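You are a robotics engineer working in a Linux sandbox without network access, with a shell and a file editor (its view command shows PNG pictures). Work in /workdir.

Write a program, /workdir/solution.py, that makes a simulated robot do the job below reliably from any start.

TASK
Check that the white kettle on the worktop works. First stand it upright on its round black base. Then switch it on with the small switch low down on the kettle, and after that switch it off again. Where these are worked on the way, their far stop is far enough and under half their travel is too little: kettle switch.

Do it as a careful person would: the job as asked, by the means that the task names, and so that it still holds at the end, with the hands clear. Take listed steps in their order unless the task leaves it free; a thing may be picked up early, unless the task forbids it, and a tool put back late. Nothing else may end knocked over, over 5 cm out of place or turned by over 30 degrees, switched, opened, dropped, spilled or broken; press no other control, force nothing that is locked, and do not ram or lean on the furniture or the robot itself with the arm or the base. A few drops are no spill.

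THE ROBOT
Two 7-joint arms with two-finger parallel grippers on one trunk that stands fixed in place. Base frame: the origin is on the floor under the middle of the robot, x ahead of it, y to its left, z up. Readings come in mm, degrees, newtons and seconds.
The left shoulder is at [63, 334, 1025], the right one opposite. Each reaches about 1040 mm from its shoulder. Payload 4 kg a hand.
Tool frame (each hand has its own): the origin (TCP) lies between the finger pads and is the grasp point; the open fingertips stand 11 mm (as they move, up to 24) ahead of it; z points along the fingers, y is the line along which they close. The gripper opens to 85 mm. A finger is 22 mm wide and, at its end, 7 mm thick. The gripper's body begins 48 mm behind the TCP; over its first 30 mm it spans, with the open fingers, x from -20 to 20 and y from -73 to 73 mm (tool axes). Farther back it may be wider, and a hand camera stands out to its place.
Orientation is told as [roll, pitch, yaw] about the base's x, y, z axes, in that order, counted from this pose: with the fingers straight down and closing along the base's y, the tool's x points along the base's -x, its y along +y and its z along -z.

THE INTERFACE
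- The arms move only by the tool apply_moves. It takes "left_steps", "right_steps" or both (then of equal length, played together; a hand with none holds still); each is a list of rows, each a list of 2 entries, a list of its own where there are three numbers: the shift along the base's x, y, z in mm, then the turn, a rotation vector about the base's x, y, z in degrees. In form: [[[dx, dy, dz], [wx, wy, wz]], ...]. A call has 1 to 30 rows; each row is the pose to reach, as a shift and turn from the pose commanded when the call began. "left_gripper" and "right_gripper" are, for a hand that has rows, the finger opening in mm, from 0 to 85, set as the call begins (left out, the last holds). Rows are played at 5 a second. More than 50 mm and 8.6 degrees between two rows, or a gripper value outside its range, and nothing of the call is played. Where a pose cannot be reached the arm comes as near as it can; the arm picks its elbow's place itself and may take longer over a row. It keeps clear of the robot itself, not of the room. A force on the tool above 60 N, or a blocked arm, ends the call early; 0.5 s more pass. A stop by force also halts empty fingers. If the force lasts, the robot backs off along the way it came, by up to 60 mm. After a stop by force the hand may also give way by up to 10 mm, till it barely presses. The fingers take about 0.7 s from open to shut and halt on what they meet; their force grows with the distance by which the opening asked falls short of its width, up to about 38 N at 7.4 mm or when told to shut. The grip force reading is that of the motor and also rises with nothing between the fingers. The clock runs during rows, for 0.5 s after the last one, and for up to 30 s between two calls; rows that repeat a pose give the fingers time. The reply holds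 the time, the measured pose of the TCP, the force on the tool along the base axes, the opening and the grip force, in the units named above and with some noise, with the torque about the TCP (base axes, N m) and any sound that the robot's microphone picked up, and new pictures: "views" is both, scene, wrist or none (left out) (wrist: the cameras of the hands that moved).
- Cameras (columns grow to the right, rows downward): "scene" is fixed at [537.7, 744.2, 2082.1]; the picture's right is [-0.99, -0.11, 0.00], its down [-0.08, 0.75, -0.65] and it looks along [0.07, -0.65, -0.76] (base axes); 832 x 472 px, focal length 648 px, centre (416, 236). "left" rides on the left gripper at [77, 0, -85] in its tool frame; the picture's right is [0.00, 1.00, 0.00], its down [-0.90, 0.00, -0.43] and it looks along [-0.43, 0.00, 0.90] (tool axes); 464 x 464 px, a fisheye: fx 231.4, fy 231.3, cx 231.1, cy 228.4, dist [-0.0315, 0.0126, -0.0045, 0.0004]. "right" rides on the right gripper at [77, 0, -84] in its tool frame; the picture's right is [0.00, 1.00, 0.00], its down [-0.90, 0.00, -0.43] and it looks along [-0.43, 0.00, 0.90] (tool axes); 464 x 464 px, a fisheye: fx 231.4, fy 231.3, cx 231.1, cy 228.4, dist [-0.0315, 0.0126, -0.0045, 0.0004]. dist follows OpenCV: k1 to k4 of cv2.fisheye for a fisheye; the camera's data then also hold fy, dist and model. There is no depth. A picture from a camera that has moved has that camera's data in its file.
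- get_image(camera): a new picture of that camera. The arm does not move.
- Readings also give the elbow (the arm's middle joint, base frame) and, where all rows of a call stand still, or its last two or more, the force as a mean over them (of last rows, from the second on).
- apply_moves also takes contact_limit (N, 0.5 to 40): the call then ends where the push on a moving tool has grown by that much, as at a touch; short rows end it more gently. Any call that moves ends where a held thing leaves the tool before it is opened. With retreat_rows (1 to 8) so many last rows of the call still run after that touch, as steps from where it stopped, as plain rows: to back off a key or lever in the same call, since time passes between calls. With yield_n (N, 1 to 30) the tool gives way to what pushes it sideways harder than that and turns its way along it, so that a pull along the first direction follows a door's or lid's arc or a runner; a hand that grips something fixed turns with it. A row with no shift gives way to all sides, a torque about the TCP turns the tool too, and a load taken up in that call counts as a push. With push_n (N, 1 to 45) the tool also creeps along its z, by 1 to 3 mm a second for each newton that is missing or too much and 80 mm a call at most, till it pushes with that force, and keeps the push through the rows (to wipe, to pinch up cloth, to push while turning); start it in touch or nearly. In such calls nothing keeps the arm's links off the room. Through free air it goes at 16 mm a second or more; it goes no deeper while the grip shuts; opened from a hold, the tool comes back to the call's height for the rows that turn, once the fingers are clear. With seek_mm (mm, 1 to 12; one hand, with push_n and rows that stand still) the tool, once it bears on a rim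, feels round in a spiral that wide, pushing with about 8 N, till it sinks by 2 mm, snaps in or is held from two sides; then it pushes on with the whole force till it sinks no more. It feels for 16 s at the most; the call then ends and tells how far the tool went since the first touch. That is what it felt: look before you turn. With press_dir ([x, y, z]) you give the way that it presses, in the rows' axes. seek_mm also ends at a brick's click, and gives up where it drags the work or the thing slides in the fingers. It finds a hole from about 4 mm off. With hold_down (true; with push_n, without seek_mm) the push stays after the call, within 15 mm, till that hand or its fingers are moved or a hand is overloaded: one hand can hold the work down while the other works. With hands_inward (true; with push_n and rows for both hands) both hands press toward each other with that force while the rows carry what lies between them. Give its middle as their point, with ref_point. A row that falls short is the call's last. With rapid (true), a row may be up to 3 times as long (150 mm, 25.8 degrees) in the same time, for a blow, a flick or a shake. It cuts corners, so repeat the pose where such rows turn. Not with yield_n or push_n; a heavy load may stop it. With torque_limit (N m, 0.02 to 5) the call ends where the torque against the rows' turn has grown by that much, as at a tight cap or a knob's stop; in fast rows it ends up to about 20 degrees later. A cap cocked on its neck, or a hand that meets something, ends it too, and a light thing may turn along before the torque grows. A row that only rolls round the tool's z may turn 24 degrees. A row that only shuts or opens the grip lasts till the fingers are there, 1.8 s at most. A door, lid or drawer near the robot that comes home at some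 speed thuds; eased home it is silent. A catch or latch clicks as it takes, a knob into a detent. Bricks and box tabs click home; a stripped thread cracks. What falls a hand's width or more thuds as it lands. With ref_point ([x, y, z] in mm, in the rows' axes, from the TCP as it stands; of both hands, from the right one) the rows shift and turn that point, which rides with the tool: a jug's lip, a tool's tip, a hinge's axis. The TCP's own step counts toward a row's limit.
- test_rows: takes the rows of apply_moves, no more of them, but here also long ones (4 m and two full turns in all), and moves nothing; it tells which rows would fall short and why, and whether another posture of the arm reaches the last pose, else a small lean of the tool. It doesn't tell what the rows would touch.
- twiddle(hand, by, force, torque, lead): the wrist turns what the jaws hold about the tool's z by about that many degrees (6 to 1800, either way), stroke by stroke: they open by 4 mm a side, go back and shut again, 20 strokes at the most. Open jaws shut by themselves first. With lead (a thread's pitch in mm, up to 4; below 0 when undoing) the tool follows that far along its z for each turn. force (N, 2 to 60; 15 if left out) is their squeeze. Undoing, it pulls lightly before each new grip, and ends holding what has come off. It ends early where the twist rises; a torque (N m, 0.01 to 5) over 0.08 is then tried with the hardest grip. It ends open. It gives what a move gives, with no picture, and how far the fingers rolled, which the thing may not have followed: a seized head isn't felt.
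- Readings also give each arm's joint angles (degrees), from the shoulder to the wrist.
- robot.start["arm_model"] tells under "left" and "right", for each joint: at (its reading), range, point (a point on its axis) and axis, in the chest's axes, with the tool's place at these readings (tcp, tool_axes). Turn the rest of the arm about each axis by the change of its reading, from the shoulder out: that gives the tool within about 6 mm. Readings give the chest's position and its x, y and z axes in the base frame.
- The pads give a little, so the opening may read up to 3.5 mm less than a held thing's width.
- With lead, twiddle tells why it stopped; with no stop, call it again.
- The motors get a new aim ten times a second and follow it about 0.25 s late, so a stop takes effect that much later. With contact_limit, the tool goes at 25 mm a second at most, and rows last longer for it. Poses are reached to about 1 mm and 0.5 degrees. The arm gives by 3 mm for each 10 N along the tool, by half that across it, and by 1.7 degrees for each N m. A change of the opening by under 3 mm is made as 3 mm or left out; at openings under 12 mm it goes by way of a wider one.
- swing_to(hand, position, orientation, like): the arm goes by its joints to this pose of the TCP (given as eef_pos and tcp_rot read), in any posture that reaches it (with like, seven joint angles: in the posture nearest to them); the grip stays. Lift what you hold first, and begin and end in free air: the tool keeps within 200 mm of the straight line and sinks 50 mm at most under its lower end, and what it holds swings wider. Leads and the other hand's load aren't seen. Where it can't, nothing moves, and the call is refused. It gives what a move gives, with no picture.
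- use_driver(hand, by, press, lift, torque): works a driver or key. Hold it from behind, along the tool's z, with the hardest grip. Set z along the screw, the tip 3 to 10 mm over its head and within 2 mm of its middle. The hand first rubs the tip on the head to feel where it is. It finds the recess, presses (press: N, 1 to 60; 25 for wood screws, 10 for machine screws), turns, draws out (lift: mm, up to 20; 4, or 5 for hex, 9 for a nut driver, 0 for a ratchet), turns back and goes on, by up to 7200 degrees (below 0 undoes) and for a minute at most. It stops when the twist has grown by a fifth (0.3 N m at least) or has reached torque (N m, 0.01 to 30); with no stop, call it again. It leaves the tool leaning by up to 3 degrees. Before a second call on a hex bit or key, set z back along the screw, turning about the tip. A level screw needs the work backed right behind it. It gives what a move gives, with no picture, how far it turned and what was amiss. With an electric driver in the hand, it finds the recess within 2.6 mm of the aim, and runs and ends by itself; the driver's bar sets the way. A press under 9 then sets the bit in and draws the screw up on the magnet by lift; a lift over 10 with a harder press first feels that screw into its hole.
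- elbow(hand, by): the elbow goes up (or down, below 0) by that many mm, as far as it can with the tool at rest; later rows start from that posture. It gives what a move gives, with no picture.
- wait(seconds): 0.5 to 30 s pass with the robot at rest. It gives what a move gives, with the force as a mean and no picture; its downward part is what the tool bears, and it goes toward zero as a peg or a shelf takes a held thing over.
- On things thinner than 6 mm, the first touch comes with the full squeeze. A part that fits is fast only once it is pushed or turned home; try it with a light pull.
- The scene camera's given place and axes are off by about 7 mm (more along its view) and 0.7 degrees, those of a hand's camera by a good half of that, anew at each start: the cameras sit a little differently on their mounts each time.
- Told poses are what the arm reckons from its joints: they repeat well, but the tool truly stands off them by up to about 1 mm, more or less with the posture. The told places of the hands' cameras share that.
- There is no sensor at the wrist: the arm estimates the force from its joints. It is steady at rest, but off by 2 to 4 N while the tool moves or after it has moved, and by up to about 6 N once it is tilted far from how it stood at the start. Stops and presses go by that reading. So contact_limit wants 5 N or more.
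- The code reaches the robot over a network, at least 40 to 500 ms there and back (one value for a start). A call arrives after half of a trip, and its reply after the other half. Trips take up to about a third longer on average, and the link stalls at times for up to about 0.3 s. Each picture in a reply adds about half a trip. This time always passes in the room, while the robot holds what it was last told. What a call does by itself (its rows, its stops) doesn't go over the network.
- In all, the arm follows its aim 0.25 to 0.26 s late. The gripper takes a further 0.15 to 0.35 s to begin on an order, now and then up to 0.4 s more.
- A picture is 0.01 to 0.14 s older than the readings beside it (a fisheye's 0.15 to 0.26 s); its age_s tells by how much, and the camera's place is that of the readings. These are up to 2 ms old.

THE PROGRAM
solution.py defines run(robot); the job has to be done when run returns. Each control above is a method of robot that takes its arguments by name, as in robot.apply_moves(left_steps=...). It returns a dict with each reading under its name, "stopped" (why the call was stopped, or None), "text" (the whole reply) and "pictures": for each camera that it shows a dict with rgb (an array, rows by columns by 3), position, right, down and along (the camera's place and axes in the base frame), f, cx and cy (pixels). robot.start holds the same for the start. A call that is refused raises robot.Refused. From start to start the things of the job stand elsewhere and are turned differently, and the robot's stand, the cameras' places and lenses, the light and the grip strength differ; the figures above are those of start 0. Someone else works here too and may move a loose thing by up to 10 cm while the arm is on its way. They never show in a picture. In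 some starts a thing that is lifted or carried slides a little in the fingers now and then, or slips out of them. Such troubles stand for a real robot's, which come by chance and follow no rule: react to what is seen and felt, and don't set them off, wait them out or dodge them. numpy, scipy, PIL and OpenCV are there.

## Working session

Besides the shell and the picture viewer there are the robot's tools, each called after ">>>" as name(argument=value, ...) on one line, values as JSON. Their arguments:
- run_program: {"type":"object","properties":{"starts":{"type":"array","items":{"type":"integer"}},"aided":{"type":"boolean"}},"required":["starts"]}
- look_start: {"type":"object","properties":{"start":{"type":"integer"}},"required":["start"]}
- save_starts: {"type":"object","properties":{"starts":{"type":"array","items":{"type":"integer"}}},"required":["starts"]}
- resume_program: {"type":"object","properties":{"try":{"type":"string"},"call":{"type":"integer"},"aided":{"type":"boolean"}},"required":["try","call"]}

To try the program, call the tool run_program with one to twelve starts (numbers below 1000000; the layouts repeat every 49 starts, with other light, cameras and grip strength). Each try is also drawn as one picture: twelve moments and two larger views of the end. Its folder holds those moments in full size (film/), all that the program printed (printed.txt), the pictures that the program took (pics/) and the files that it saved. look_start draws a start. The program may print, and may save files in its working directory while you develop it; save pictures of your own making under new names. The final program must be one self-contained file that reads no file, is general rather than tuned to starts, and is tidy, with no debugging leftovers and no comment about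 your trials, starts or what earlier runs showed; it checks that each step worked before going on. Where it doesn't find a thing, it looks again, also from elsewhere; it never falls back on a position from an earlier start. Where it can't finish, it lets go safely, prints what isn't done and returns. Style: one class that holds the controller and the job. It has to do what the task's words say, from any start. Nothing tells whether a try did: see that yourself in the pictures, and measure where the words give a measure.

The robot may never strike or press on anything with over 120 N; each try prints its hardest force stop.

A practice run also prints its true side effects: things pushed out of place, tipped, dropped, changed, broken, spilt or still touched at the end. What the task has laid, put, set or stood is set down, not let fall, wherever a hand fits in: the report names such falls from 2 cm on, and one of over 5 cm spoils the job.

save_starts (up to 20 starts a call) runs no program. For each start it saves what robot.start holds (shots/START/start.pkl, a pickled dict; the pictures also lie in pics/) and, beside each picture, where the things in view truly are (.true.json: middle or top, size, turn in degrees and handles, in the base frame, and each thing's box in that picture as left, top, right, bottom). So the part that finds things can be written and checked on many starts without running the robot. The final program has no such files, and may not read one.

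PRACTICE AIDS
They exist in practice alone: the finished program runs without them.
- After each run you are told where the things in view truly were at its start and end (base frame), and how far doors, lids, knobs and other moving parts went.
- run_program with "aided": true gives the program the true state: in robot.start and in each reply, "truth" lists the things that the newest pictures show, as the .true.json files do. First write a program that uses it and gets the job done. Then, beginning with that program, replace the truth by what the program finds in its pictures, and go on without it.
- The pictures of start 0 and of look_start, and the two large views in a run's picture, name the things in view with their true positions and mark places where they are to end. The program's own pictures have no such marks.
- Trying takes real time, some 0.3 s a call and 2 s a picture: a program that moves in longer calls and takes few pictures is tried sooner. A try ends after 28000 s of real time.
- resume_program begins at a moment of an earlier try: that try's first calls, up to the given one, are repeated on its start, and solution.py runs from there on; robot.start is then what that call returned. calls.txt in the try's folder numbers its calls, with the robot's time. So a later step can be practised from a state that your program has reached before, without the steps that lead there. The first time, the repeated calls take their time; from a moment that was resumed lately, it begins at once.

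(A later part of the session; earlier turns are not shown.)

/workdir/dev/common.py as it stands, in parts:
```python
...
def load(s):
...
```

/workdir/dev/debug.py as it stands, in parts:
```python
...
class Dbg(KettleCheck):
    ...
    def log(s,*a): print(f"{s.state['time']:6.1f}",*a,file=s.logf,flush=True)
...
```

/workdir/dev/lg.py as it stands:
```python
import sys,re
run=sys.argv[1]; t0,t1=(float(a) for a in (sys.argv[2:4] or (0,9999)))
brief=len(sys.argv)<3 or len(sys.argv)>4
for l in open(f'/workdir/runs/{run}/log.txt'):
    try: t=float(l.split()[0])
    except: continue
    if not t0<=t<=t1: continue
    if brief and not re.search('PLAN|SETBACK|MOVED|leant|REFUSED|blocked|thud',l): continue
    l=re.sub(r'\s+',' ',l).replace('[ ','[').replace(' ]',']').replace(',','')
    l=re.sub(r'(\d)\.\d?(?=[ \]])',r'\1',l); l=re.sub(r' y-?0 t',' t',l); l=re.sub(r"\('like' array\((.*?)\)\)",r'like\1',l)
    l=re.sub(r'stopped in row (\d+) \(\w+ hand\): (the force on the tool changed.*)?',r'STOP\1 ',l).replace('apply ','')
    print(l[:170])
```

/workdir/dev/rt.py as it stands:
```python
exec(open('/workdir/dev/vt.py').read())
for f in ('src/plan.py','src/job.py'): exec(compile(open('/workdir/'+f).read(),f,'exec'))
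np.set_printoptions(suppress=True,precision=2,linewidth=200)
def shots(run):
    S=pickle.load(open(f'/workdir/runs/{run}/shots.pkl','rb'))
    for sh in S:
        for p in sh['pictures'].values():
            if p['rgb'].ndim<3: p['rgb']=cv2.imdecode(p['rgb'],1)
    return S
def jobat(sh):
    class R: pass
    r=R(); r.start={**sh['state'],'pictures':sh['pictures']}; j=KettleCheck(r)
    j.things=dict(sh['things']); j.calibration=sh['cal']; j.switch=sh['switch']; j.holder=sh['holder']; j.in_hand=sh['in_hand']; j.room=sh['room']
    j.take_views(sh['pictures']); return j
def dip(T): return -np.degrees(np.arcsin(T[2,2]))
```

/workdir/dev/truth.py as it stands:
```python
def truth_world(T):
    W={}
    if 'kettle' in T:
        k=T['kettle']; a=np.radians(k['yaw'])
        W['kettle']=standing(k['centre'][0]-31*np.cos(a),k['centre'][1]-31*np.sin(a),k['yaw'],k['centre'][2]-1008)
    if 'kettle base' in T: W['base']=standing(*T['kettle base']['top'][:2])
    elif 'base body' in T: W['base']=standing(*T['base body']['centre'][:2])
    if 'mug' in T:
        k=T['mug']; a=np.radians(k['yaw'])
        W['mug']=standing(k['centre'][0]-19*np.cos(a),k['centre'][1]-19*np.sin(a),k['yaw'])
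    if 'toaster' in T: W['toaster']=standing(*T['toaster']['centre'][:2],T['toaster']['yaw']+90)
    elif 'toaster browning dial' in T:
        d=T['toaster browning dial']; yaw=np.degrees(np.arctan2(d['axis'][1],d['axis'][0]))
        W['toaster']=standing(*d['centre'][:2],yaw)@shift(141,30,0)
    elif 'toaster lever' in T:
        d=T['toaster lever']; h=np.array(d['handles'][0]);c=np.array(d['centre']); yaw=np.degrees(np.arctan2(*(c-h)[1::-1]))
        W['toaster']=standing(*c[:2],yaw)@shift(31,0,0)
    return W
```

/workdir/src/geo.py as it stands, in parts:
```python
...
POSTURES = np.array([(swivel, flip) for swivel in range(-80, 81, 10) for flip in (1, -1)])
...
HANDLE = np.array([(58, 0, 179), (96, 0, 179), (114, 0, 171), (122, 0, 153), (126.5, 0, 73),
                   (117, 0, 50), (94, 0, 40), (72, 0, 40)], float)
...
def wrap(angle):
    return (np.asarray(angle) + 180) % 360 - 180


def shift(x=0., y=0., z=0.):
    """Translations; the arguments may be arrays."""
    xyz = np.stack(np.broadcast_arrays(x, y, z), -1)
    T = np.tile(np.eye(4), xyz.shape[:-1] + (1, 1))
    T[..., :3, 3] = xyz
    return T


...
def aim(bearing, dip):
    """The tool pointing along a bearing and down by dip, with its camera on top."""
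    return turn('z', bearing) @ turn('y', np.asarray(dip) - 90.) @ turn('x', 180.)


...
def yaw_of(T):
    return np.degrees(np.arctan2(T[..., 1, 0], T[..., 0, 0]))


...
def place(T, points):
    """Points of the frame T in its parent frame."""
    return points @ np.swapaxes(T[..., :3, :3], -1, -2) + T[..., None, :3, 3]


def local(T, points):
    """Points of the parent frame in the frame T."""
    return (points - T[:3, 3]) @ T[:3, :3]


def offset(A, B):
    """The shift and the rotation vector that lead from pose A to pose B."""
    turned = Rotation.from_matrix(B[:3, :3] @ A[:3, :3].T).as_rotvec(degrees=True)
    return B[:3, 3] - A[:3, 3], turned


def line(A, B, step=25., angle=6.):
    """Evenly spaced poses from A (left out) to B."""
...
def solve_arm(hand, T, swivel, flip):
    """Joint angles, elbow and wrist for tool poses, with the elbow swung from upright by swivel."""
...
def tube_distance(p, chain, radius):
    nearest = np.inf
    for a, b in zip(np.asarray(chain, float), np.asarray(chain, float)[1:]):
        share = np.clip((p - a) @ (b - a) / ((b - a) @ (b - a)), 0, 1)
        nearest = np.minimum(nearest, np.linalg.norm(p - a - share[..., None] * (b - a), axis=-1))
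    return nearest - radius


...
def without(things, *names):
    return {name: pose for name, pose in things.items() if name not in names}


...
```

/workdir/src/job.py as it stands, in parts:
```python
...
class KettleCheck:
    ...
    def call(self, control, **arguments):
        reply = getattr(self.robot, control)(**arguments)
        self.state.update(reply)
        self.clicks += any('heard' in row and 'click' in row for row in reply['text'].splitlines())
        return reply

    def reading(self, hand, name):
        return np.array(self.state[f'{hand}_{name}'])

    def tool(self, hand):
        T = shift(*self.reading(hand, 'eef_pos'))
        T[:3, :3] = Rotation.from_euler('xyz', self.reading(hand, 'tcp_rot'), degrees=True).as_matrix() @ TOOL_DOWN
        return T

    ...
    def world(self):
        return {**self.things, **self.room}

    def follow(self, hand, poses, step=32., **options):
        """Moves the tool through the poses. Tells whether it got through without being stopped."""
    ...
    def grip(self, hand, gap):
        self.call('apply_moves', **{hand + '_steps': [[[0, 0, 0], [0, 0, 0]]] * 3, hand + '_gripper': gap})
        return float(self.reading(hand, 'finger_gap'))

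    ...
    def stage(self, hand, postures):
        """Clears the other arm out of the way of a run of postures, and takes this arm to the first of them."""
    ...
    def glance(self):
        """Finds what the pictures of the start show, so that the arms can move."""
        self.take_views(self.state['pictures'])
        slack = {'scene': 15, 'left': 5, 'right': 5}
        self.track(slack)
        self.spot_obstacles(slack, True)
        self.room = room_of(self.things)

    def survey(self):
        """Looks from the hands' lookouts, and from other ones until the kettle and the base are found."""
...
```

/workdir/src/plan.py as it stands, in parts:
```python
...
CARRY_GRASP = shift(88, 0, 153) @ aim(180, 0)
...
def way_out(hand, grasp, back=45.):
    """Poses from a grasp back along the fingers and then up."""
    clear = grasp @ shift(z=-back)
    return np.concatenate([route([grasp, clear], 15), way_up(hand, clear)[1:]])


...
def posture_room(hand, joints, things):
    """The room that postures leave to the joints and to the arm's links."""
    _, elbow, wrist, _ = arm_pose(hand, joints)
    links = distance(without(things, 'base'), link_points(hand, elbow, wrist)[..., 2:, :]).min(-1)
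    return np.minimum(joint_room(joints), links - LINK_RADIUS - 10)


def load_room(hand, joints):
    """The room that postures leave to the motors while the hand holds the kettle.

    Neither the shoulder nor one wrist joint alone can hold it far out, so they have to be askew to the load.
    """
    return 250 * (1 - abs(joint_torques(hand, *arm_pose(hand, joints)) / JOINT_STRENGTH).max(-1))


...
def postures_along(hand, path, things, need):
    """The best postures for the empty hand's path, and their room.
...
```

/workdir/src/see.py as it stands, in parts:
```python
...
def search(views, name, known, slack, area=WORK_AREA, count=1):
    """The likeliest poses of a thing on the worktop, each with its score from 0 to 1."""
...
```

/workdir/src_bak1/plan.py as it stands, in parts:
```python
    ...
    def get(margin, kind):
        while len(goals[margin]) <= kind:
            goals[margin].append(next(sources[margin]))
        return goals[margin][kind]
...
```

```bash
cd /workdir && cat dev/exp9.py | head -60; cat dev/feas.py; cat dev/par.sh; python3 - <<'E'
import pickle,numpy as np
W=pickle.load(open('dev/worlds.pkl','rb'))
print(type(W))
for k in sorted(W):
    w=W[k]
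    if 'base' in w and 'kettle' in w: print(k,w['kettle'][:2,3].round().astype(int),int(np.degrees(np.arctan2(w['kettle'][1,0],w['kettle'][0,0]))),w['base'][:2,3].round().astype(int),end=' | ')
E
```

```text
def torques(hand,q,grip=1.55):
    T,e,w,ax=arm_pose(hand,q); s=SHOULDER[hand]; z=T[...,:3,2]
    u=unit(e-s); f=unit(w-e)
    M=[(1.1636,s+99.6*u,2),(1.1636,s+328.3*u,3),(.9302,e+75.5*f,4),(.6781,e+272.3*f,5),(.6781,w+45.5*z,6),(.5,w+135.7*z,7),(grip,w+220*z,7),(13.5/9.81,w+(309.5+83)*z,7)]
    piv=[s,s,s,e,w,w,w]
    return np.stack([sum((ax[...,j,:]*np.cross(p-piv[j],-UP)).sum(-1)*m*9.81e-3 for m,p,n in M if n>j) for j in range(7)],-1)
def swivel_of(h,q):
    T,e,w,_=arm_pose(h,q); along=unit(w-SHOULDER[h]); up=unit(UP-along[2]*along); o=e-SHOULDER[h]
    return np.degrees(np.arctan2(o@np.cross(along,up),o@up))
def run(robot):
    np.set_printoptions(suppress=True,precision=1,linewidth=200)
    d=Dbg(robot); h='left'; cmd=[d.tool(h)]
    def rep(tag):
        T=d.tool(h); q=d.reading(h,'joint angles'); m,w=offset(cmd[0],T)
        print(f"{d.state['time']:.0f}",tag,T[:3,3].round(),'off',m,'w',w,'Fz',d.state[h+'_wrist_force'][2],'sw %.0f'%swivel_of(h,q),'ez %.0f'%d.reading(h,'elbow')[2],'tq',torques(h,q)[[1,2,4,5]],(d.state['stopped'] or '')[:30])
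        return m[2]
    def go(T,step=16.):
        P=line(cmd[0],T,step)
        d.call('apply_moves',left_steps=[np.array(offset(cmd[0],p)).tolist() for p in P]); cmd[0]=T
    def hold(x,y,yaw,z=130): return standing(x,y,yaw,z)@CARRY_GRASP
    def el(by):
        o=d.call('elbow',hand=h,by=by); rep(f'elbow {by}'); print('    ',[l for l in o['text'].split('\n') if not l.startswith(('left_','right_','time','chest'))])
    def extend(y,yaw,x0):
        go(hold(x0,y,yaw)); rep('from')
        for x in range(x0+10,1000,10):
            go(hold(x,y,yaw)); d.call('wait',seconds=0.5)
            if rep('  x')<-5: break
        d.call('wait',seconds=1); rep('wait')
        go(hold(x-120,y,yaw)); rep('back'); return x-120
    go(shift(z=92)@cmd[0]); rep('up')
    go(hold(700,-20,180)); rep('mid')
    extend(-20,180,770)
    go(hold(760,-20,170)); rep('mid')
    el(-40); el(-100); el(-100)
    extend(-20,170,820)
    el(400); el(-20); el(-60)
exec(open('/workdir/dev/vt.py').read()); exec(compile(open('/workdir/src/plan.py').read(),'plan.py','exec'))
import os
Ws=pickle.load(open('/workdir/dev/worlds.pkl','rb'))
def carry_rooms(p,W):
    h=p['hand']; n=len(p['route']); J=np.array([solve_arm(h,T@CARRY_GRASP,s,f)[0] for T,s in zip(p['route'],p['swivels']) for f in (1,-1)]).reshape(n,2,7)
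    return 'j%.0f t%.0f h%.0f k%.0f'%(posture_room(h,p['postures'],without(W,'kettle')).min(),load_room(h,J[:,0]).min(),hand_room(arm_pose(h,p['postures'])[0],W).min(),kettle_room(p['route'],without(W,'base')).min())
def sim(s,W,note=''):
    W=dict(W); out=[]; t=time.time(); K=W['kettle']; R=room_of(W); rng=np.random.default_rng(s); seated=False
    for i in range(8):
        p=plan_next({**W,**R},seated)
        if p is None: out.append('FAIL'); break
        if p['do']=='turn':
            g=p['grasp']; out.append(f"turn {p['hand'][0]} {p['angle']:.0f}"+(f" lean{np.degrees(np.arcsin(abs(g[2,1]))):.0f}" if abs(g[2,1])>.01 else '')); W['kettle']=W['kettle']@turn('z',p['angle']+rng.normal()*1.)
        elif p['do']=='carry':
            E=p['route'][-1]; seated=p['onto base']; r=carry_rooms(p,{**W,**R})
            W['kettle']=seat_of(W['base'],yaw_of(E)) if seated else standing(*E[:2,3],yaw_of(E))
            out.append(f"{'carry' if seated else 'hop'} {p['hand'][0]} {yaw_of(p['route'][0])%360:.0f}>{yaw_of(W['kettle'])%360:.0f} sw{p['swivels'][0]:.0f}>{p['swivels'][-1]:.0f} n{len(p['route'])} {r}")
        else: out.append(f"sw {p['hand'][0]} {p['dip']} {p['room']:.0f}"); break
    else: out.append('LOOP')
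    print(s,note,' | '.join(out),'%.0fs'%(time.time()-t),flush=True)
if __name__=='__main__':
    for s in [int(a) for a in sys.argv[1:]] or range(49): sim(s,Ws[s])
#!/bin/sh
# run a script on even and odd layouts side by side
export OMP_NUM_THREADS=1 OPENBLAS_NUM_THREADS=1
python3 $1 $(seq 0 2 48) > /tmp/par0.txt 2>&1 &
python3 $1 $(seq 1 2 48) > /tmp/par1.txt 2>&1
wait; cat /tmp/par0.txt /tmp/par1.txt | sort -n
<class 'dict'>
0 [ 554 -189] -79 [965 116] | 1 [597 -69] 2 [881 202] | 2 [760   2] 43 [788 312] | 3 [ 507 -201] -79 [948  93] | 4 [778 -25] 171 [877 229] | 5 [636 -24] -80 [956 131] | 6 [640 -86] -101 [ 876 -105] | 7 [ 530 -246] -75 [904  51] | 8 [615 -49] -96 [856 -42] | 9 [653 -34] 177 [894 185] | 10 [600   7] 138 [890  54] | 11 [ 506 -240] 68 [962 124] | 12 [658 -54] -89 [921  44] | 13 [578  26] -66 [889  53] | 14 [486 333] 51 [658 789] | 15 [598   6] 162 [905 189] | 16 [638  28] -55 [851 163] | 17 [ 722 -109] 88 [978 -95] | 18 [643  51] -159 [936 244] | 19 [760  79] 144 [804 244] | 20 [ 553 -126] 13 [876  52] | 21 [ 699 -140] 2 [898  51] | 22 [706 -16] 172 [928 211] | 23 [ 617 -114] 109 [990 -76] | 24 [751 -68] 171 [887 201] | 25 [ 645 -109] 2 [961  72] | 26 [717  15] -101 [837 249] | 27 [ 563 -142] 82 [898 173] | 28 [702  25] -94 [925 196] | 29 [625 -72] -114 [948 151] | 30 [800  -6] 4 [928 336] | 31 [530  32] 29 [895 372] | 32 [651 -24] 148 [960  -5] | 33 [616   3] 98 [946  17] | 34 [619 -35] -142 [1004  -44] | 35 [ 556 -103] 13 [918 132] | 36 [ 672 -122] 157 [ 941 -114] | 37 [762  36] -34 [868 198] | 38 [569 -33] -81 [959 237] | 39 [520  32] -55 [944 191] | 40 [ 517 -172] -10 [827 -19] | 41 [595 -89] -4 [849 194] | 42 [542 -33] -10 [957 167] | 43 [599 476] 29 [853 227] | 44 [567  -4] 6 [847 238] | 45 [598 -83] 168 [834 -26] | 46 [ 561 -122] 5 [864  23] |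 47 [613  68] -79 [793 311] | 48 [ 677 -120] 152 [982 140] | 
```

```bash
cd /workdir && cp -r src src_bak4 && cat > dev/exp12.py <<'E'

def deepest(z,dip,press=0.5):
    """TCP x at which the shut fingertips bear on the body, or the palm on the handle."""
    for x in np.arange(130,60,-0.25):
        G=shift(x,0,z)@aim(180,dip)
        tips=place(G,np.array([(a,11.5,24.2) for a in (-11,11)]))
        g=(np.hypot(tips[:,0],tips[:,1])-(78.8-(tips[:,2]-16)*17.8/179)).min()
        palm=tube_distance(place(G,np.array([(a,0,-48.) for a in np.linspace(-20,20,9)])),HANDLE,11.5).min()
        if g<-press or palm<1: return x,round(g,1),round(palm,1)
CANDS=[(153,0,0),(160,0,0),(166,0,0),(171,0,0),(176,0,0),(171,0,8),(171,0,16),(145,0,0),(166,-10,0),(174,-10,0),(160,15,0),(170,15,0),(152,30,0),(162,30,0),(152,45,0),(162,45,0)]
def run(robot):
    d=Dbg(robot); d.glance(); d.survey(); h='left'; f=open('res.txt','w')
    def K():
        d.call('get_image',camera='scene'); return truth_world(d.T)['kettle']
    way=way_out(h,K()@CARRY_GRASP)
    post,_=postures_along(h,way[::-1],without(d.world(),'kettle'),5)
    d.stage(h,post); d.follow(h,way[::-1][:-4],left_gripper=60)
    for z,dip,back in CANDS:
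        x,g,palm=deepest(z,dip); G=shift(x+back,0,z)@aim(180,dip); out=[]
        for ask in (21,0):
            k=K(); d.follow(h,[k@G@shift(z=-30)],left_gripper=60); d.follow(h,[k@G],contact_limit=10)
            gap=d.grip(h,ask); gf=d.reading(h,'grasp_force'); T0=d.tool(h)
            d.follow(h,[shift(z=36)@T0],16.); K(); t1=d.T['kettle'].get('tilt')
            d.call('apply_moves',left_steps=[[[0,0,s],[0,0,0]] for s in (30,30,0,0)*3]); k2=K(); t2=d.T['kettle'].get('tilt')
            out.append(f"ask{ask} gap{gap:.1f}>{d.reading(h,'finger_gap'):.1f} f{gf:.0f} tilt {t1}>{t2} yaw{wrap(yaw_of(k2)-yaw_of(k)):.0f}")
            d.follow(h,[T0],8.); d.grip(h,60); d.follow(h,[T0@shift(z=-40)])
        print(x+back,z,dip,'tip',g,'palm',palm,' | '.join(out),file=f,flush=True)
E
cat src/geo.py src/see.py src/plan.py src/job.py dev/truth.py dev/debug.py dev/exp12.py > solution.py && python3 -c "
exec(open('solution.py').read())
for z,dip,b in CANDS: print(z,dip,deepest(z,dip))"
grep -h " elbow " runs/02[24]*/log.txt | grep " t-\?[0-9]" | wc -l
python3 - <<'E'
import glob,re
for fn in sorted(glob.glob('/workdir/runs/02[24]*/log.txt')):
    prev=None; out=[]
    for l in open(fn):
        m=re.search(r"F \[(.*?)\].* s(-?\d+) t-?\d",l)
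        if m:
            F=[float(v) for v in m.group(1).split(',')]; s=int(m.group(2))
            if ' elbow ' in l and prev is not None: out.append(f"{sum(v*v for v in F)**.5:.1f}:{s-prev[0]:+d}/{float(l.split()[0])-prev[1]:.1f}")
            prev=s,float(l.split()[0])
    if out: print(fn[14:-8],' '.join(out))
E
```

```text
153 0 (np.float64(88.75), np.float64(-0.7), np.float64(2.1))
160 0 (np.float64(88.25), np.float64(-0.5), np.float64(2.0))
166 0 (np.float64(87.5), np.float64(-0.6), np.float64(1.6))
171 0 (np.float64(87.0), np.float64(-0.6), np.float64(1.4))
176 0 (np.float64(86.5), np.float64(-0.6), np.float64(1.4))
171 0 (np.float64(87.0), np.float64(-0.6), np.float64(1.4))
171 0 (np.float64(87.0), np.float64(-0.6), np.float64(1.4))
145 0 (np.float64(89.75), np.float64(-0.5), np.float64(2.7))
166 -10 (np.float64(91.5), np.float64(2.2), np.float64(0.9))
174 -10 (np.float64(91.0), np.float64(2.5), np.float64(0.9))
160 15 (np.float64(88.5), np.float64(-0.7), np.float64(6.0))
170 15 (np.float64(87.5), np.float64(-0.7), np.float64(8.2))
152 30 (np.float64(90.25), np.float64(-0.7), np.float64(6.4))
162 30 (np.float64(89.25), np.float64(-0.7), np.float64(10.6))
152 45 (np.float64(89.5), np.float64(-0.6), np.float64(5.8))
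162 45 (np.float64(88.5), np.float64(-0.6), np.float64(12.2))
88
022_start1 14.9:+0/1.4 14.0:+0/1.5
022_start18 17.3:+0/2.3 10.7:+0/1.0 8.9:-3/1.1 8.8:-3/2.4 8.4:+0/1.0 10.8:-9/1.4 9.3:-7/1.2 9.4:-4/2.5 12.9:+63/3.2
022_start2 15.5:-1/1.5
022_start37 13.3:+0/1.2
022_start39 13.8:+0/1.3 13.4:+0/1.3 13.2:+0/1.6 13.0:+0/1.6 13.4:+0/1.6 15.6:+0/1.2 14.5:+1/1.3 14.5:+3/1.2 15.1:+0/1.0 16.4:+0/1.2
022_start43 13.9:+7/1.3 14.4:+6/1.4
022_start5 16.6:+0/3.3 16.9:-1/1.5 16.2:+0/3.4 17.3:+0/1.5
024_start18 17.8:-3/2.3 18.2:+0/2.5 18.0:+0/1.3 17.4:+0/1.4 15.9:+0/1.4 16.8:-5/2.5 18.7:+0/1.4 17.7:+0/1.6 16.8:+0/1.7 16.9:+0/1.7 14.0:-38/3.8 17.1:+3/1.4 15.5:+7/1.5 15.9:+7/3.5 16.2:+2/1.3
024_start60 15.8:+0/1.3 14.5:+0/1.2 18.1:+1/1.5 17.3:+1/2.1 16.2:+0/3.6 15.7:+0/2.1 15.0:+1/2.3 16.3:+10/1.5 14.9:+10/1.5 15.0:+2/1.3 15.4:+8/1.4 13.7:+4/1.3
024_start68 15.7:+0/1.2 15.1:+0/1.0
024_start70 16.7:+0/1.3 17.2:+10/3.1 17.0:+1/1.3 16.9:+17/1.8 15.8:+3/1.2
024_start76 17.0:+0/1.2 16.9:-1/1.3 17.5:+0/2.1 16.9:+0/2.1 18.0:+0/2.2 16.5:+0/2.2 18.4:+2/2.1 16.4:+6/1.3 15.8:-4/1.4 17.1:-3/1.5 17.1:+1/1.3
024_start84 15.4:-3/1.8 15.1:+0/1.2 14.3:+0/1.3 16.1:-1/3.7 15.7:-1/2.2 16.3:+0/2.3 15.2:-1/2.1
024_start93 11.4:-1/1.6 10.5:-1/1.2 9.9:+0/1.2 10.8:+0/1.1 10.7:-4/1.5 11.1:-1/1.5 9.1:-3/1.0
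```

>>> run_program(starts=[9], aided=true)

```text
start 9: the program crashed; ended at 216 s after 121 calls; force stops 0; side effects: kettle tipped; spilled 495 ml or g; kettle was dropped, not set down; something was spilt; picture: runs/025_start9/film.png
truly, at the start (base frame, mm): kettle middle [622.0, -32.0, 1008.0], turned 177.0 degrees; kettle base top [894.0, 185.0, 927.0], turned -78.0 degrees; kettle switch middle [604.0, 66.0, 932.0], turned to -0.0 degrees (shut 0.0, open 14.0); mug middle [642.0, 253.0, 957.0], turned 164.0 degrees; kettle lid middle [650.0, -34.0, 1109.0], turned to -0.0 degrees (shut 0.0, open 82.0)
truly, at the end (base frame, mm): kettle middle [312.0, -213.0, 56.0], turned 82.0 degrees; kettle base top [894.0, 185.0, 927.0], turned -78.0 degrees; kettle switch middle [385.0, -157.0, 140.0], turned to -0.0 degrees (shut 0.0, open 14.0); top pantry unit drawer middle [776.0, -35.0, 777.0], slid to 0.0 (shut 0.0, open 475.0); second pantry unit drawer middle [776.0, -35.0, 634.0], slid to 0.0 (shut 0.0, open 475.0); mug middle [642.0, 253.0, 957.0], turned 164.0 degrees; toaster browning dial middle [769.0, -259.0, 948.0], turned to 100.0 degrees (shut 0.0, open 250.0)
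truly, parts that move: kettle switch turns from 0 (shut) to 14 (open) degrees: -0 at the start, -0 to -0 on the way, -0 at the end; kettle lid turns from 0 (shut) to 82 (open) degrees: -0 at the start, -0 to -0 on the way, -0 at the end; toaster browning dial turns from 0 (shut) to 250 (open) degrees: 100 at the start, 100 to 100 on the way, 100 at the end; top pantry unit drawer slides from 0 (shut) to 475 (open) mm: 0 at the start, 0 to 0 on the way, 0 at the end; toaster lever slides from 0 (shut) to 76 (open) mm: -0 at the start, -0 to -0 on the way, -0 at the end; second pantry unit drawer slides from 0 (shut) to 475 (open) mm: 0 at the start, 0 to 0 on the way, 0 at the end
Traceback (most recent call last):
  File "solution.py", line 1568, in run
    k=K(); d.follow(h,[k@G@shift(z=-30)],left_gripper=60); d.follow(h,[k@G],contact_limit=10)
           ~~~~~~~~^^^^^^^^^^^^^^^^^^^^^^^^^^^^^^^^^^^^^^
  File "solution.py", line 1108, in follow
    if self.call('apply_moves', **{hand + '_steps': rows}, **options)['stopped']:
       ~~~~~~~~~^^^^^^^^^^^^^^^^^^^^^^^^^^^^^^^^^^^^^^^^^^^^^^^^^^^^^
  File "solution.py", line 1506, in call
    try: o=super().call(control,**a)
           ~~~~~~~~~~~~^^^^^^^^^^^^^
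  File "solution.py", line 1084, in call
    reply = getattr(self.robot, control)(**arguments)
Refused: row 1 steps farther than a row can; nothing moved
```

```bash
cd /workdir && cat runs/025_start9/res.txt; python3 dev/lg.py 025_start9 25 75 | cut -c1-140
```

```text
88.75 153 0 tip -0.7 palm 2.1 ask21 gap22.4>22.7 f8 tilt 16>16 yaw-6 | ask0 gap22.7>22.7 f33 tilt 3>4 yaw-1
88.25 160 0 tip -0.5 palm 2.0 ask21 gap21.8>24.0 f1 tilt 12>7 yaw0 | ask0 gap21.8>21.8 f43 tilt 2>4 yaw-1
87.5 166 0 tip -0.6 palm 1.6 ask21 gap24.0>24.0 f17 tilt 12>7 yaw-1 | ask0 gap24.0>23.7 f42 tilt 8>8 yaw-1
87.0 171 0 tip -0.6 palm 1.4 ask21 gap24.0>23.7 f17 tilt 13>7 yaw0 | ask0 gap24.0>24.0 f42 tilt 4>6 yaw-1
86.5 176 0 tip -0.6 palm 1.4 ask21 gap24.0>20.8 f17 tilt 13>0 yaw24 | ask0 gap0.0>0.0 f32 tilt 96>96 yaw-116
 29 swing l 0 [520 -27 1290] F [-3 -2 2] g 85 q [64 13 -2 105 -76 -67 60] s-1 
 32 l 9 [520 -26 1062] F [-0 -1 2] g 60 q [66 38 1 121 -64 -80 19] s0 
 34 l 1 [535 -27 1064] F [-1 -3 3] g 60 q [65 38 1 120 -63 -79 19] s1 
 36 l 1 [564 -29 1063] F [-0 -3 0] g 60 q [62 39 2 116 -60 -76 20] s2 
 38 l 3 [564 -29 1064] F [-0 -3 0] g 22 q [62 39 2 116 -60 -76 20] s2 
 40 l 3 [564 -29 1098] F [-2 -2 2] g 23 q [62 34 3 116 -61 -73 25] s1 STOP3 the held thing left the tool; the commanded pose is now the meas
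 44 l 12 [564 -29 1098] F [-1 -3 -9] g 22 q [62 34 3 116 -61 -73 24] s2 
 47 l 5 [564 -29 1063] F [-2 -3 -1] g 22 q [63 40 3 117 -60 -77 18] s2 
 49 l 3 [563 -29 1064] F [-1 -4 2] g 60 q [62 39 3 117 -60 -76 20] s2 
 51 l 2 [524 -27 1064] F [-1 -2 2] g 60 q [67 38 1 120 -65 -80 19] s1 
 52 l 2 [531 -26 1062] F [-1 -3 3] g 60 q [63 36 2 126 -53 -78 13] s1 
 54 l 1 [560 -31 1063] F [-1 -2 3] g 60 q [60 37 4 122 -50 -75 14] s2 
 57 l 3 [560 -31 1063] F [-0 -2 2] g 22 q [60 37 4 123 -50 -75 14] s2 
 58 l 3 [559 -34 1093] F [-0 -1 -10] g 22 q [60 31 4 122 -50 -68 19] s2 
 62 l 12 [558 -37 1080] F [-0 -3 -11] g 22 q [60 32 4 122 -50 -68 18] s2 
 64 l 3 [561 -29 1065] F [-2 -2 -10] g 22 q [61 37 5 122 -50 -74 14] s3 
 66 l 3 [561 -25 1082] F [0 -2 2] g 60 q [61 37 5 122 -50 -77 14] s3 
 67 l 2 [520 -24 1064] F [-0 -2 3] g 60 q [64 36 2 127 -54 -79 12] s1 
 69 l 1 [528 -15 1070] F [-0 -4 3] g 60 q [64 35 3 126 -55 -77 14] s2 
 71 l 1 [558 -19 1069] F [-1 -3 1] g 60 q [61 36 4 123 -52 -75 15] s3 
 73 l 3 [558 -19 1070] F [-1 -1 1] g 21 q [61 36 4 123 -51 -75 14] s3 
```

```bash
cd /workdir && python3 - <<'E'
s=open('dev/exp12.py').read()
s=s[:s.index('CANDS=')]+'''CANDS=[(153,0,0),(145,0,0),(160,0,0),(171,0,16),(160,15,0),(170,15,0),(152,30,0),(162,30,0),(152,45,0),(162,45,0),(135,0,0),(166,-10,0)]
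def run(robot):
    d=Dbg(robot); d.glance(); d.survey(); h='left'; f=open('res.txt','w')
    def K():
        d.call('get_image',camera='scene'); return truth_world(d.T)['kettle']
    K0=K(); way=way_out(h,K0@CARRY_GRASP)
    J=solve_arm(h,K0@CARRY_GRASP,POSTURES[:,:1],POSTURES[:,1])[0]
    sw,fl=POSTURES[np.argmax(np.minimum(load_room(h,J),2*posture_room(h,J,without(d.world(),'kettle'))))]
    d.stage(h,solve_arm(h,way[::-1],sw,fl)[0]); cmd=[d.tool(h)]
    def go(T,step=25.,**o):
        P=line(cmd[0],T,step)
        r=d.call('apply_moves',left_steps=[np.array(offset(cmd[0],p)).tolist() for p in P],**o); cmd[0]=d.tool(h) if r['stopped'] else T
    go(way[3],left_gripper=60)
    for z,dip,back in CANDS:
        x,g,palm=deepest(z,dip); G=shift(x+back,0,z)@aim(180,dip); out=[]
        for ask in (0,18):
            k=K()
            if d.T['kettle'].get('tilt',0)>20: return
            go(k@G@shift(z=-30),left_gripper=60); go(k@G,10.)
            gap=d.grip(h,ask); gf=d.reading(h,'grasp_force')
            go(shift(z=36)@cmd[0],16.); K(); t1=d.T['kettle'].get('tilt')
            d.call('apply_moves',left_steps=[[[0,0,s],[0,0,0]] for s in (30,30,0,0)*3]); k2=K(); t2=d.T['kettle'].get('tilt')
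            out.append(f"ask{ask} gap{gap:.1f}>{d.reading(h,'finger_gap'):.1f} f{gf:.0f} tilt {t1}>{t2} yaw{wrap(yaw_of(k2)-yaw_of(k)):.0f} t{load_room(h,d.reading(h,'joint angles')):.0f} sag{np.linalg.norm(offset(cmd[0],d.tool(h))[1]):.1f}")
            go(K0@G,8.); d.grip(h,60); go(cmd[0]@shift(z=-40))
            if t2>8: break
        print(x+back,z,dip,' | '.join(out),file=f,flush=True)
'''
open('dev/exp12.py','w').write(s)
E
cat src/geo.py src/see.py src/plan.py src/job.py dev/truth.py dev/debug.py dev/exp12.py > solution.py && python3 -m py_compile solution.py
```

```text
(no output)
```

>>> run_program(starts=[9], aided=true)

```text
start 9: the program ran to its end; ended at 322 s after 185 calls; force stops 0; side effects: none; picture: runs/026_start9/film.png
truly, at the start (base frame, mm): kettle middle [622.0, -32.0, 1008.0], turned 177.0 degrees; kettle base top [894.0, 185.0, 927.0], turned -78.0 degrees; kettle switch middle [604.0, 66.0, 932.0], turned to -0.0 degrees (shut 0.0, open 14.0); mug middle [642.0, 253.0, 957.0], turned 164.0 degrees; kettle lid middle [650.0, -34.0, 1109.0], turned to -0.0 degrees (shut 0.0, open 82.0)
truly, at the end (base frame, mm): kettle middle [620.0, -33.0, 1008.0], turned 177.0 degrees; kettle base top [894.0, 185.0, 927.0], turned -78.0 degrees; kettle switch middle [601.0, 65.0, 932.0], turned to 0.0 degrees (shut 0.0, open 14.0); kettle lid middle [648.0, -35.0, 1109.0], turned to -0.0 degrees (shut 0.0, open 82.0); mug middle [642.0, 253.0, 957.0], turned 164.0 degrees; toaster browning dial middle [769.0, -259.0, 948.0], turned to 100.0 degrees (shut 0.0, open 250.0); top pantry unit drawer middle [776.0, -35.0, 777.0], slid to 0.0 (shut 0.0, open 475.0); toaster lever middle [876.0, -222.0, 1036.0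], slid to -0.0 (shut 0.0, open 76.0); toaster middle [907.0, -219.0, 1005.0], turned -86.0 degrees
truly, parts that move: kettle switch turns from 0 (shut) to 14 (open) degrees: -0 at the start, -0 to -0 on the way, 0 at the end; kettle lid turns from 0 (shut) to 82 (open) degrees: -0 at the start, -0 to -0 on the way, -0 at the end; toaster browning dial turns from 0 (shut) to 250 (open) degrees: 100 at the start, 100 to 100 on the way, 100 at the end; top pantry unit drawer slides from 0 (shut) to 475 (open) mm: 0 at the start, 0 to 0 on the way, 0 at the end; toaster lever slides from 0 (shut) to 76 (open) mm: -0 at the start, -0 to -0 on the way, -0 at the end
```

```bash
cd /workdir && cat runs/026_start9/res.txt
```

```text
88.75 153 0 ask0 gap22.7>22.7 f33 tilt 2>2 yaw0 t50 sag0.5 | ask18 gap22.7>22.7 f16 tilt 1>1 yaw0 t49 sag0.5
89.75 145 0 ask0 gap22.1>22.1 f33 tilt 10>9 yaw1 t48 sag0.9
88.25 160 0 ask0 gap22.1>22.1 f42 tilt 0>1 yaw0 t47 sag0.3 | ask18 gap21.8>21.8 f26 tilt 0>0 yaw0 t46 sag0.4
103.0 171 0 ask0 gap24.0>24.0 f43 tilt 15>14 yaw0 t50 sag0.4
88.5 160 15 ask0 gap23.0>22.7 f33 tilt 0>2 yaw0 t44 sag0.3 | ask18 gap23.0>22.4 f26 tilt 4>5 yaw0 t44 sag0.4
87.5 170 15 ask0 gap23.7>23.7 f42 tilt 11>10 yaw0 t40 sag0.2
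90.25 152 30 ask0 gap22.4>22.4 f34 tilt 12>15 yaw0 t42 sag1.2
89.25 162 30 ask0 gap25.0>23.7 f40 tilt 15>16 yaw0 t40 sag0.3
89.5 152 45 ask0 gap22.1>23.0 f33 tilt 13>17 yaw0 t67 sag1.4
88.5 162 45 ask0 gap25.6>24.3 f38 tilt 14>15 yaw0 t67 sag0.6
90.75 135 0 ask0 gap21.8>21.8 f33 tilt 10>9 yaw0 t34 sag0.6
91.5 166 -10 ask0 gap24.0>24.0 f43 tilt 7>7 yaw0 t25 sag0.4 | ask18 gap24.0>24.0 f42 tilt 8>7 yaw0 t23 sag0.4
```

```bash
cd /workdir && python3 - <<'E'
s=open('dev/exp12.py').read()
a=s.index('CANDS='); b=s.index('def run')
s=s[:a]+'CANDS=[(z,0,b) for z in (153,157,160,162) for b in (0,3,6)]+[(157,0,10),(153,0,10),(158,-4,0),(161,-4,0),(158,5,0),(161,5,0),(158,5,4),(158,10,0),(160,0,-1.5)]\n'+s[b:]
s=s[:s.index('        for ask in')]+'''        k=K()
        if d.T['kettle'].get('tilt',0)>20: return
        go(k@G@shift(z=-30),left_gripper=60); go(k@G,10.)
        gap=d.grip(h,0); go(shift(z=36)@cmd[0],16.); K(); out.append(f"gap{gap:.1f} lift {d.T['kettle'].get('tilt')}")
        for ask in (0,gap-5.6,gap-2.5):
            d.grip(h,ask); gf=d.reading(h,'grasp_force')
            d.call('apply_moves',left_steps=[[[0,0,s],[0,0,0]] for s in (45,45,0,0)*3]); k2=K(); t2=d.T['kettle'].get('tilt')
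            out.append(f"g{d.reading(h,'finger_gap'):.1f} f{gf:.0f} tilt {t2}")
            if t2>9: break
        go(K0@G,8.); d.grip(h,60); go(cmd[0]@shift(z=-40))
        print(x+back,z,dip,' | '.join(out),file=f,flush=True)
'''
open('dev/exp12.py','w').write(s)
E
cat src/geo.py src/see.py src/plan.py src/job.py dev/truth.py dev/debug.py dev/exp12.py > solution.py && python3 -m py_compile solution.py
```

```text
(no output)
```

>>> run_program(starts=[9], aided=true)

```text
start 9: the program ran to its end; ended at 589 s after 333 calls; force stops 0; side effects: none; picture: runs/027_start9/film.png
truly, at the start (base frame, mm): kettle middle [622.0, -32.0, 1008.0], turned 177.0 degrees; kettle base top [894.0, 185.0, 927.0], turned -78.0 degrees; kettle switch middle [604.0, 66.0, 932.0], turned to -0.0 degrees (shut 0.0, open 14.0); mug middle [642.0, 253.0, 957.0], turned 164.0 degrees; kettle lid middle [650.0, -34.0, 1109.0], turned to -0.0 degrees (shut 0.0, open 82.0)
truly, at the end (base frame, mm): kettle middle [620.0, -26.0, 1008.0], turned 177.0 degrees; kettle base top [894.0, 185.0, 927.0], turned -78.0 degrees; kettle switch middle [601.0, 72.0, 932.0], turned to 0.0 degrees (shut 0.0, open 14.0); kettle lid middle [648.0, -27.0, 1109.0], turned to -0.0 degrees (shut 0.0, open 82.0); mug middle [642.0, 253.0, 957.0], turned 164.0 degrees; toaster browning dial middle [769.0, -259.0, 948.0], turned to 100.0 degrees (shut 0.0, open 250.0); top pantry unit drawer middle [776.0, -35.0, 777.0], slid to 0.0 (shut 0.0, open 475.0); toaster lever middle [876.0, -222.0, 1036.0], slid to -0.0 (shut 0.0, open 76.0); toaster middle [907.0, -219.0, 1005.0], turned -86.0 degrees; kettle base middle [894.0, 185.0, 921.0], turned 12.0 degrees
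truly, parts that move: kettle switch turns from 0 (shut) to 14 (open) degrees: -0 at the start, -0 to -0 on the way, 0 at the end; kettle lid turns from 0 (shut) to 82 (open) degrees: -0 at the start, -0 to -0 on the way, -0 at the end; toaster browning dial turns from 0 (shut) to 250 (open) degrees: 100 at the start, 100 to 100 on the way, 100 at the end; top pantry unit drawer slides from 0 (shut) to 475 (open) mm: 0 at the start, 0 to 0 on the way, 0 at the end; toaster lever slides from 0 (shut) to 76 (open) mm: -0 at the start, -0 to -0 on the way, -0 at the end
```

```bash
cd /workdir && cat runs/027_start9/res.txt
```

```text
88.75 153 0 gap22.7 lift 2 | g22.7 f33 tilt 2 | g22.7 f33 tilt 3 | g21.1 f10 tilt 17
91.75 153 0 gap22.1 lift 4 | g21.8 f33 tilt 4 | g21.8 f33 tilt 4 | g22.1 f12 tilt 23
94.75 153 0 gap23.0 lift 1 | g23.0 f42 tilt 1 | g22.7 f42 tilt 1 | g23.7 f21 tilt 18
88.5 157 0 gap24.0 lift 11 | g24.0 f42 tilt 11
91.5 157 0 gap24.0 lift 14 | g24.0 f43 tilt 14
94.5 157 0 gap24.0 lift 16 | g24.0 f43 tilt 17
88.25 160 0 gap24.0 lift 11 | g24.0 f43 tilt 11
91.25 160 0 gap24.0 lift 15 | g24.0 f43 tilt 14
94.25 160 0 gap24.0 lift 17 | g24.0 f43 tilt 18
88.0 162 0 gap24.0 lift 7 | g24.0 f43 tilt 7 | g24.0 f43 tilt 8 | g24.0 f21 tilt 13
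91.0 162 0 gap24.0 lift 14 | g24.0 f43 tilt 14
94.0 162 0 gap24.0 lift 17 | g24.0 f43 tilt 18
98.5 157 0 gap23.7 lift 17 | g23.7 f43 tilt 20
98.75 153 0 gap23.0 lift 1 | g23.0 f42 tilt 1 | g23.0 f43 tilt 2 | g24.0 f21 tilt 14
89.0 158 -4 gap24.0 lift 7 | g24.0 f43 tilt 7 | g24.0 f43 tilt 7 | g24.0 f22 tilt 14
88.75 161 -4 gap24.0 lift 8 | g24.0 f43 tilt 8 | g24.0 f43 tilt 8 | g24.0 f22 tilt 14
87.5 158 5 gap24.0 lift 3 | g24.0 f43 tilt 3 | g24.0 f43 tilt 3 | g24.0 f22 tilt 4
87.25 161 5 gap24.0 lift 2 | g24.0 f43 tilt 2 | g24.0 f43 tilt 2 | g23.7 f20 tilt 8
91.5 158 5 gap21.8 lift 3 | g21.8 f34 tilt 3 | g21.8 f34 tilt 3 | g21.8 f13 tilt 6
88.0 158 10 gap22.4 lift 4 | g22.1 f33 tilt 4 | g22.1 f33 tilt 4 | g22.1 f12 tilt 7
86.75 160 0 gap23.0 lift 1 | g23.0 f33 tilt 1 | g23.0 f33 tilt 1 | g22.4 f12 tilt 6
```

```bash
cd /workdir && python3 - <<'E'
import re
for run in ('026_start9','027_start9'):
    prev=None
    for l in open(f'/workdir/runs/{run}/log.txt'):
        m=re.search(r"apply l (\d+) \[(.*?)\] F \[(.*?)\] g ([\d.]+)",l)
        if m:
            g=float(m.group(4))
            if prev and prev>50 and g<30: print(int(m.group(2).split()[2])-910,g,end=' | ')
            if 'stopped' in l: print('STOP',end=' ')
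            prev=g
    print()
E
```

```text
153 22.7 | 154 22.7 | 145 22.1 | 160 22.1 | 160 21.8 | 172 24.0 | 157 23.0 | 158 23.0 | 170 23.7 | 152 22.4 | 161 25.0 | 152 22.1 | 162 25.6 | 135 21.8 | 166 24.0 | 166 24.0 | 
153 22.7 | STOP STOP 151 22.1 | STOP 163 23.0 | 167 24.0 | 166 24.0 | 166 24.0 | 169 24.0 | 170 24.0 | 170 24.0 | 172 24.0 | 171 24.0 | 171 24.0 | 166 23.7 | 163 23.0 | 168 24.0 | 171 24.0 | 167 24.0 | 171 24.0 | STOP 153 21.8 | 154 22.4 | 155 23.0 | 
```

```bash
cd /workdir && python3 - <<'E'
s=open('dev/exp12.py').read()
a=s.index('CANDS='); b=s.index('def run')
s=s[:a]+'CANDS=[(z,dip,0) for dip in (0,4,8,12) for z in (157,160,163)]+[(160,4,-1.5),(160,4,2),(160,8,-1.5),(160,8,2),(166,4,0),(166,8,0),(160,0,2)]\n'+s[b:]
s=s.replace("for ask in (0,gap-5.6,gap-2.5):","for ask in (gap-4.3,gap-1.2):")
s=s.replace("""            d.call('apply_moves',left_steps=[[[0,0,s],[0,0,0]] for s in (45,45,0,0)*3]); k2=K();""","""            if d.state['stopped']: cmd[0]=d.tool(h)
            if d.call('apply_moves',left_steps=[[[0,0,s],[0,0,0]] for s in (45,45,0,0)*3])['stopped']: cmd[0]=d.tool(h)
            k2=K();""")
s=s.replace("gap=d.grip(h,0); go(","gap=d.grip(h,0); out.append(str(local(k,d.tool(h)[:3,3]).round(1))); go(").replace("tilt {t2}\")","tilt {t2} y{wrap(yaw_of(k2)-yaw_of(k)):.0f}\")")
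open('dev/exp12.py','w').write(s)
E
cat src/geo.py src/see.py src/plan.py src/job.py dev/truth.py dev/debug.py dev/exp12.py > solution.py && python3 -m py_compile solution.py
```

```text
(no output)
```

>>> run_program(starts=[9], aided=true)

```text
start 9: the program ran to its end; ended at 265 s after 142 calls; force stops 1, the hardest at 62 N; side effects: spilled 16 ml or g; kettle is still touched; something was spilt; picture: runs/028_start9/film.png
truly, at the start (base frame, mm): kettle middle [622.0, -32.0, 1008.0], turned 177.0 degrees; kettle base top [894.0, 185.0, 927.0], turned -78.0 degrees; kettle switch middle [604.0, 66.0, 932.0], turned to -0.0 degrees (shut 0.0, open 14.0); mug middle [642.0, 253.0, 957.0], turned 164.0 degrees; kettle lid middle [650.0, -34.0, 1109.0], turned to -0.0 degrees (shut 0.0, open 82.0)
truly, at the end (base frame, mm): kettle middle [516.0, -20.0, 1044.0], turned 172.0 degrees; kettle base top [894.0, 185.0, 927.0], turned -78.0 degrees; kettle switch middle [478.0, 86.0, 991.0], turned to -0.0 degrees (shut 0.0, open 14.0); kettle lid middle [584.0, -35.0, 1122.0], turned to -0.0 degrees (shut 0.0, open 82.0); mug middle [642.0, 253.0, 957.0], turned 164.0 degrees; toaster browning dial middle [769.0, -259.0, 948.0], turned to 100.0 degrees (shut 0.0, open 250.0); toaster lever middle [876.0, -222.0, 1036.0], slid to -0.0 (shut 0.0, open 76.0)
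truly, parts that move: kettle switch turns from 0 (shut) to 14 (open) degrees: -0 at the start, -0 to -0 on the way, -0 at the end; kettle lid turns from 0 (shut) to 82 (open) degrees: -0 at the start, -0 to -0 on the way, -0 at the end; toaster browning dial turns from 0 (shut) to 250 (open) degrees: 100 at the start, 100 to 100 on the way, 100 at the end; top pantry unit drawer slides from 0 (shut) to 475 (open) mm: 0 at the start, 0 to 0 on the way, 0 at the end; toaster lever slides from 0 (shut) to 76 (open) mm: -0 at the start, -0 to -0 on the way, -0 at the end
```

```bash
cd /workdir && cat runs/028_start9/res.txt
```

```text
88.5 157 0 [ 88.7  -0.3 156.6] | gap22.1 lift 1 | g22.1 f20 tilt 2 y0 | g22.1 f17 tilt 1 y0
88.25 160 0 [ 88.3   0.3 159.8] | gap21.8 lift 0 | g21.8 f24 tilt 1 y0 | g24.0 f20 tilt 11 y0
87.75 163 0 [ 87.8  -0.3 161.4] | gap22.1 lift 0 | g22.1 f26 tilt 1 y0 | g24.0 f20 tilt 11 y0
87.75 157 4 [ 87.   -0.4 155.7] | gap22.4 lift 1 | g22.4 f16 tilt 0 y0 | g22.4 f12 tilt 1 y0
87.5 160 4 [ 86.8  -0.2 159.5] | gap22.7 lift 0 | g22.7 f24 tilt 1 y0 | g24.0 f20 tilt 9 y0
87.25 163 4 [ 86.8  -0.6 163.3] | gap23.0 lift 1 | g22.7 f25 tilt 0 y0 | g24.0 f20 tilt 9 y0
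87.75 157 8 [ 86.9   0.2 156.2] | gap22.4 lift 1 | g22.4 f16 tilt 1 y0 | g24.3 f11 tilt 38 y0
87.5 160 8 [ 89.1   0.3 160.2] | gap22.4 lift 3 | g21.8 f20 tilt 2 y0 | g20.8 f1 tilt 0 y-8
87.25 163 8 [ 88.7  -0.2 163.9] | gap24.0 lift 14 | g23.0 f25 tilt 47 y1
```

```bash
cd /workdir && cat dev/t5.py; cat dev/t3.py; cat dev/vt.py | head -30
```

```text
exec(open('/workdir/dev/rt.py').read())
S=shots(sys.argv[1]); name=sys.argv[2]; ims=[];lab=[]
for i in map(int,sys.argv[3:]):
    j=jobat(S[i])
    if j.holder: j.things['kettle']=j.tool(j.holder)@j.in_hand
    q=j.track({'scene':5,'left':5,'right':5}); print(i,q,j.things[name][:3,3],j.calibration['mounts'][0])
    for v in j.views:
        P=j.things[name][:3,3]+[0,0,10 if name=='base' else 100]; u=pixels(v,local(v['pose'],P)); h=170*v['lens']['f']/np.linalg.norm(P-v['pose'][:3,3])
        sc=int(np.ceil(200/h)); im=draw(v,j.things,j.switch,sc); s=200/h/sc
        M=np.array([[s,0,200-s*sc*u[0]],[0,s,200-s*sc*u[1]]]); ims.append(cv2.warpAffine(im,M,(400,400))); lab.append(f"{i} {v['camera']}")
mont(ims,3,1,'/workdir/out/a.png',lab)
exec(open('/workdir/dev/vt.py').read())
from common import crop
ims=[];lab=[]
for s in map(int,sys.argv[1:]):
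    d,T=load(s); W=truth_world(T)
    P=W['base'][:3,3]+[0,0,20]
    im=crop(d['pictures']['scene'],P,170,310); ims.append((255*(im/255.)**.55).astype(np.uint8)); lab.append(s)
mont(ims,5,1,'/workdir/out/a.png',lab)
import sys,time,pickle,json; sys.path.insert(0,'/workdir/dev')
from common import load,mont
warn=__import__('warnings'); warn.filterwarnings('ignore')
for f in ('src/geo.py','src/see.py','dev/truth.py'): exec(compile(open('/workdir/'+f).read(),f,'exec'))
def toolpose(s,h):
    T=np.eye(4); T[:3,3]=s[h+'_eef_pos']; T[:3,:3]=Rotation.from_euler('xyz',s[h+'_tcp_rot'],degrees=True).as_matrix()@TOOL_DOWN; return T
def body(s):
    B=[]
    for h in HANDS:
        T=toolpose(s,h); b=hand_balls(s[h+'_finger_gap']); B.append(np.column_stack([place(T,b[:,:3]),b[:,3]]))
        w=T[:3,3]-WRIST_TO_TCP*T[:3,2]; e=np.array(s[h+'_elbow'])
        P=np.concatenate([np.linspace(w,e,8),np.linspace(e,SHOULDER[h],9),np.linspace(SHOULDER[h],SHOULDER[h]-[0,0,280],6)])
        B.append(np.column_stack([P,np.full(len(P),55)]))
    return np.concatenate(B)
def draw(v,things,switch=0,scale=2):
    im=v['lens']['rgb'][...,::-1].copy(); im[v['free']==0]=(im[v['free']==0]*0.7+[60,0,0]).astype(np.uint8)
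    im=cv2.resize(im,None,fx=scale,fy=scale,interpolation=cv2.INTER_CUBIC)
    n,P,N=model_edges(v,things,switch); U=pixels(v,local(v['pose'],P))
    for u,nn in zip(U,N):
        a=(u+.5)*scale-.5; cv2.circle(im,tuple((a*8).round().astype(int)),6,(0,0,255),-1,cv2.LINE_AA,3)
    return im
def mkviews(items,cal):
    V=[]
    for c,p,r in items:
        v=make_view(c,p,cal['mounts'][CAMERAS.index(c)],body(r))
        if c!='scene' and r[c+'_finger_gap']>84: v['open hand']=toolpose(r,c)
        V.append(v)
    return V
def err(A,B):
    d,w=offset(B,A); return np.r_[d,w].round(1)
```

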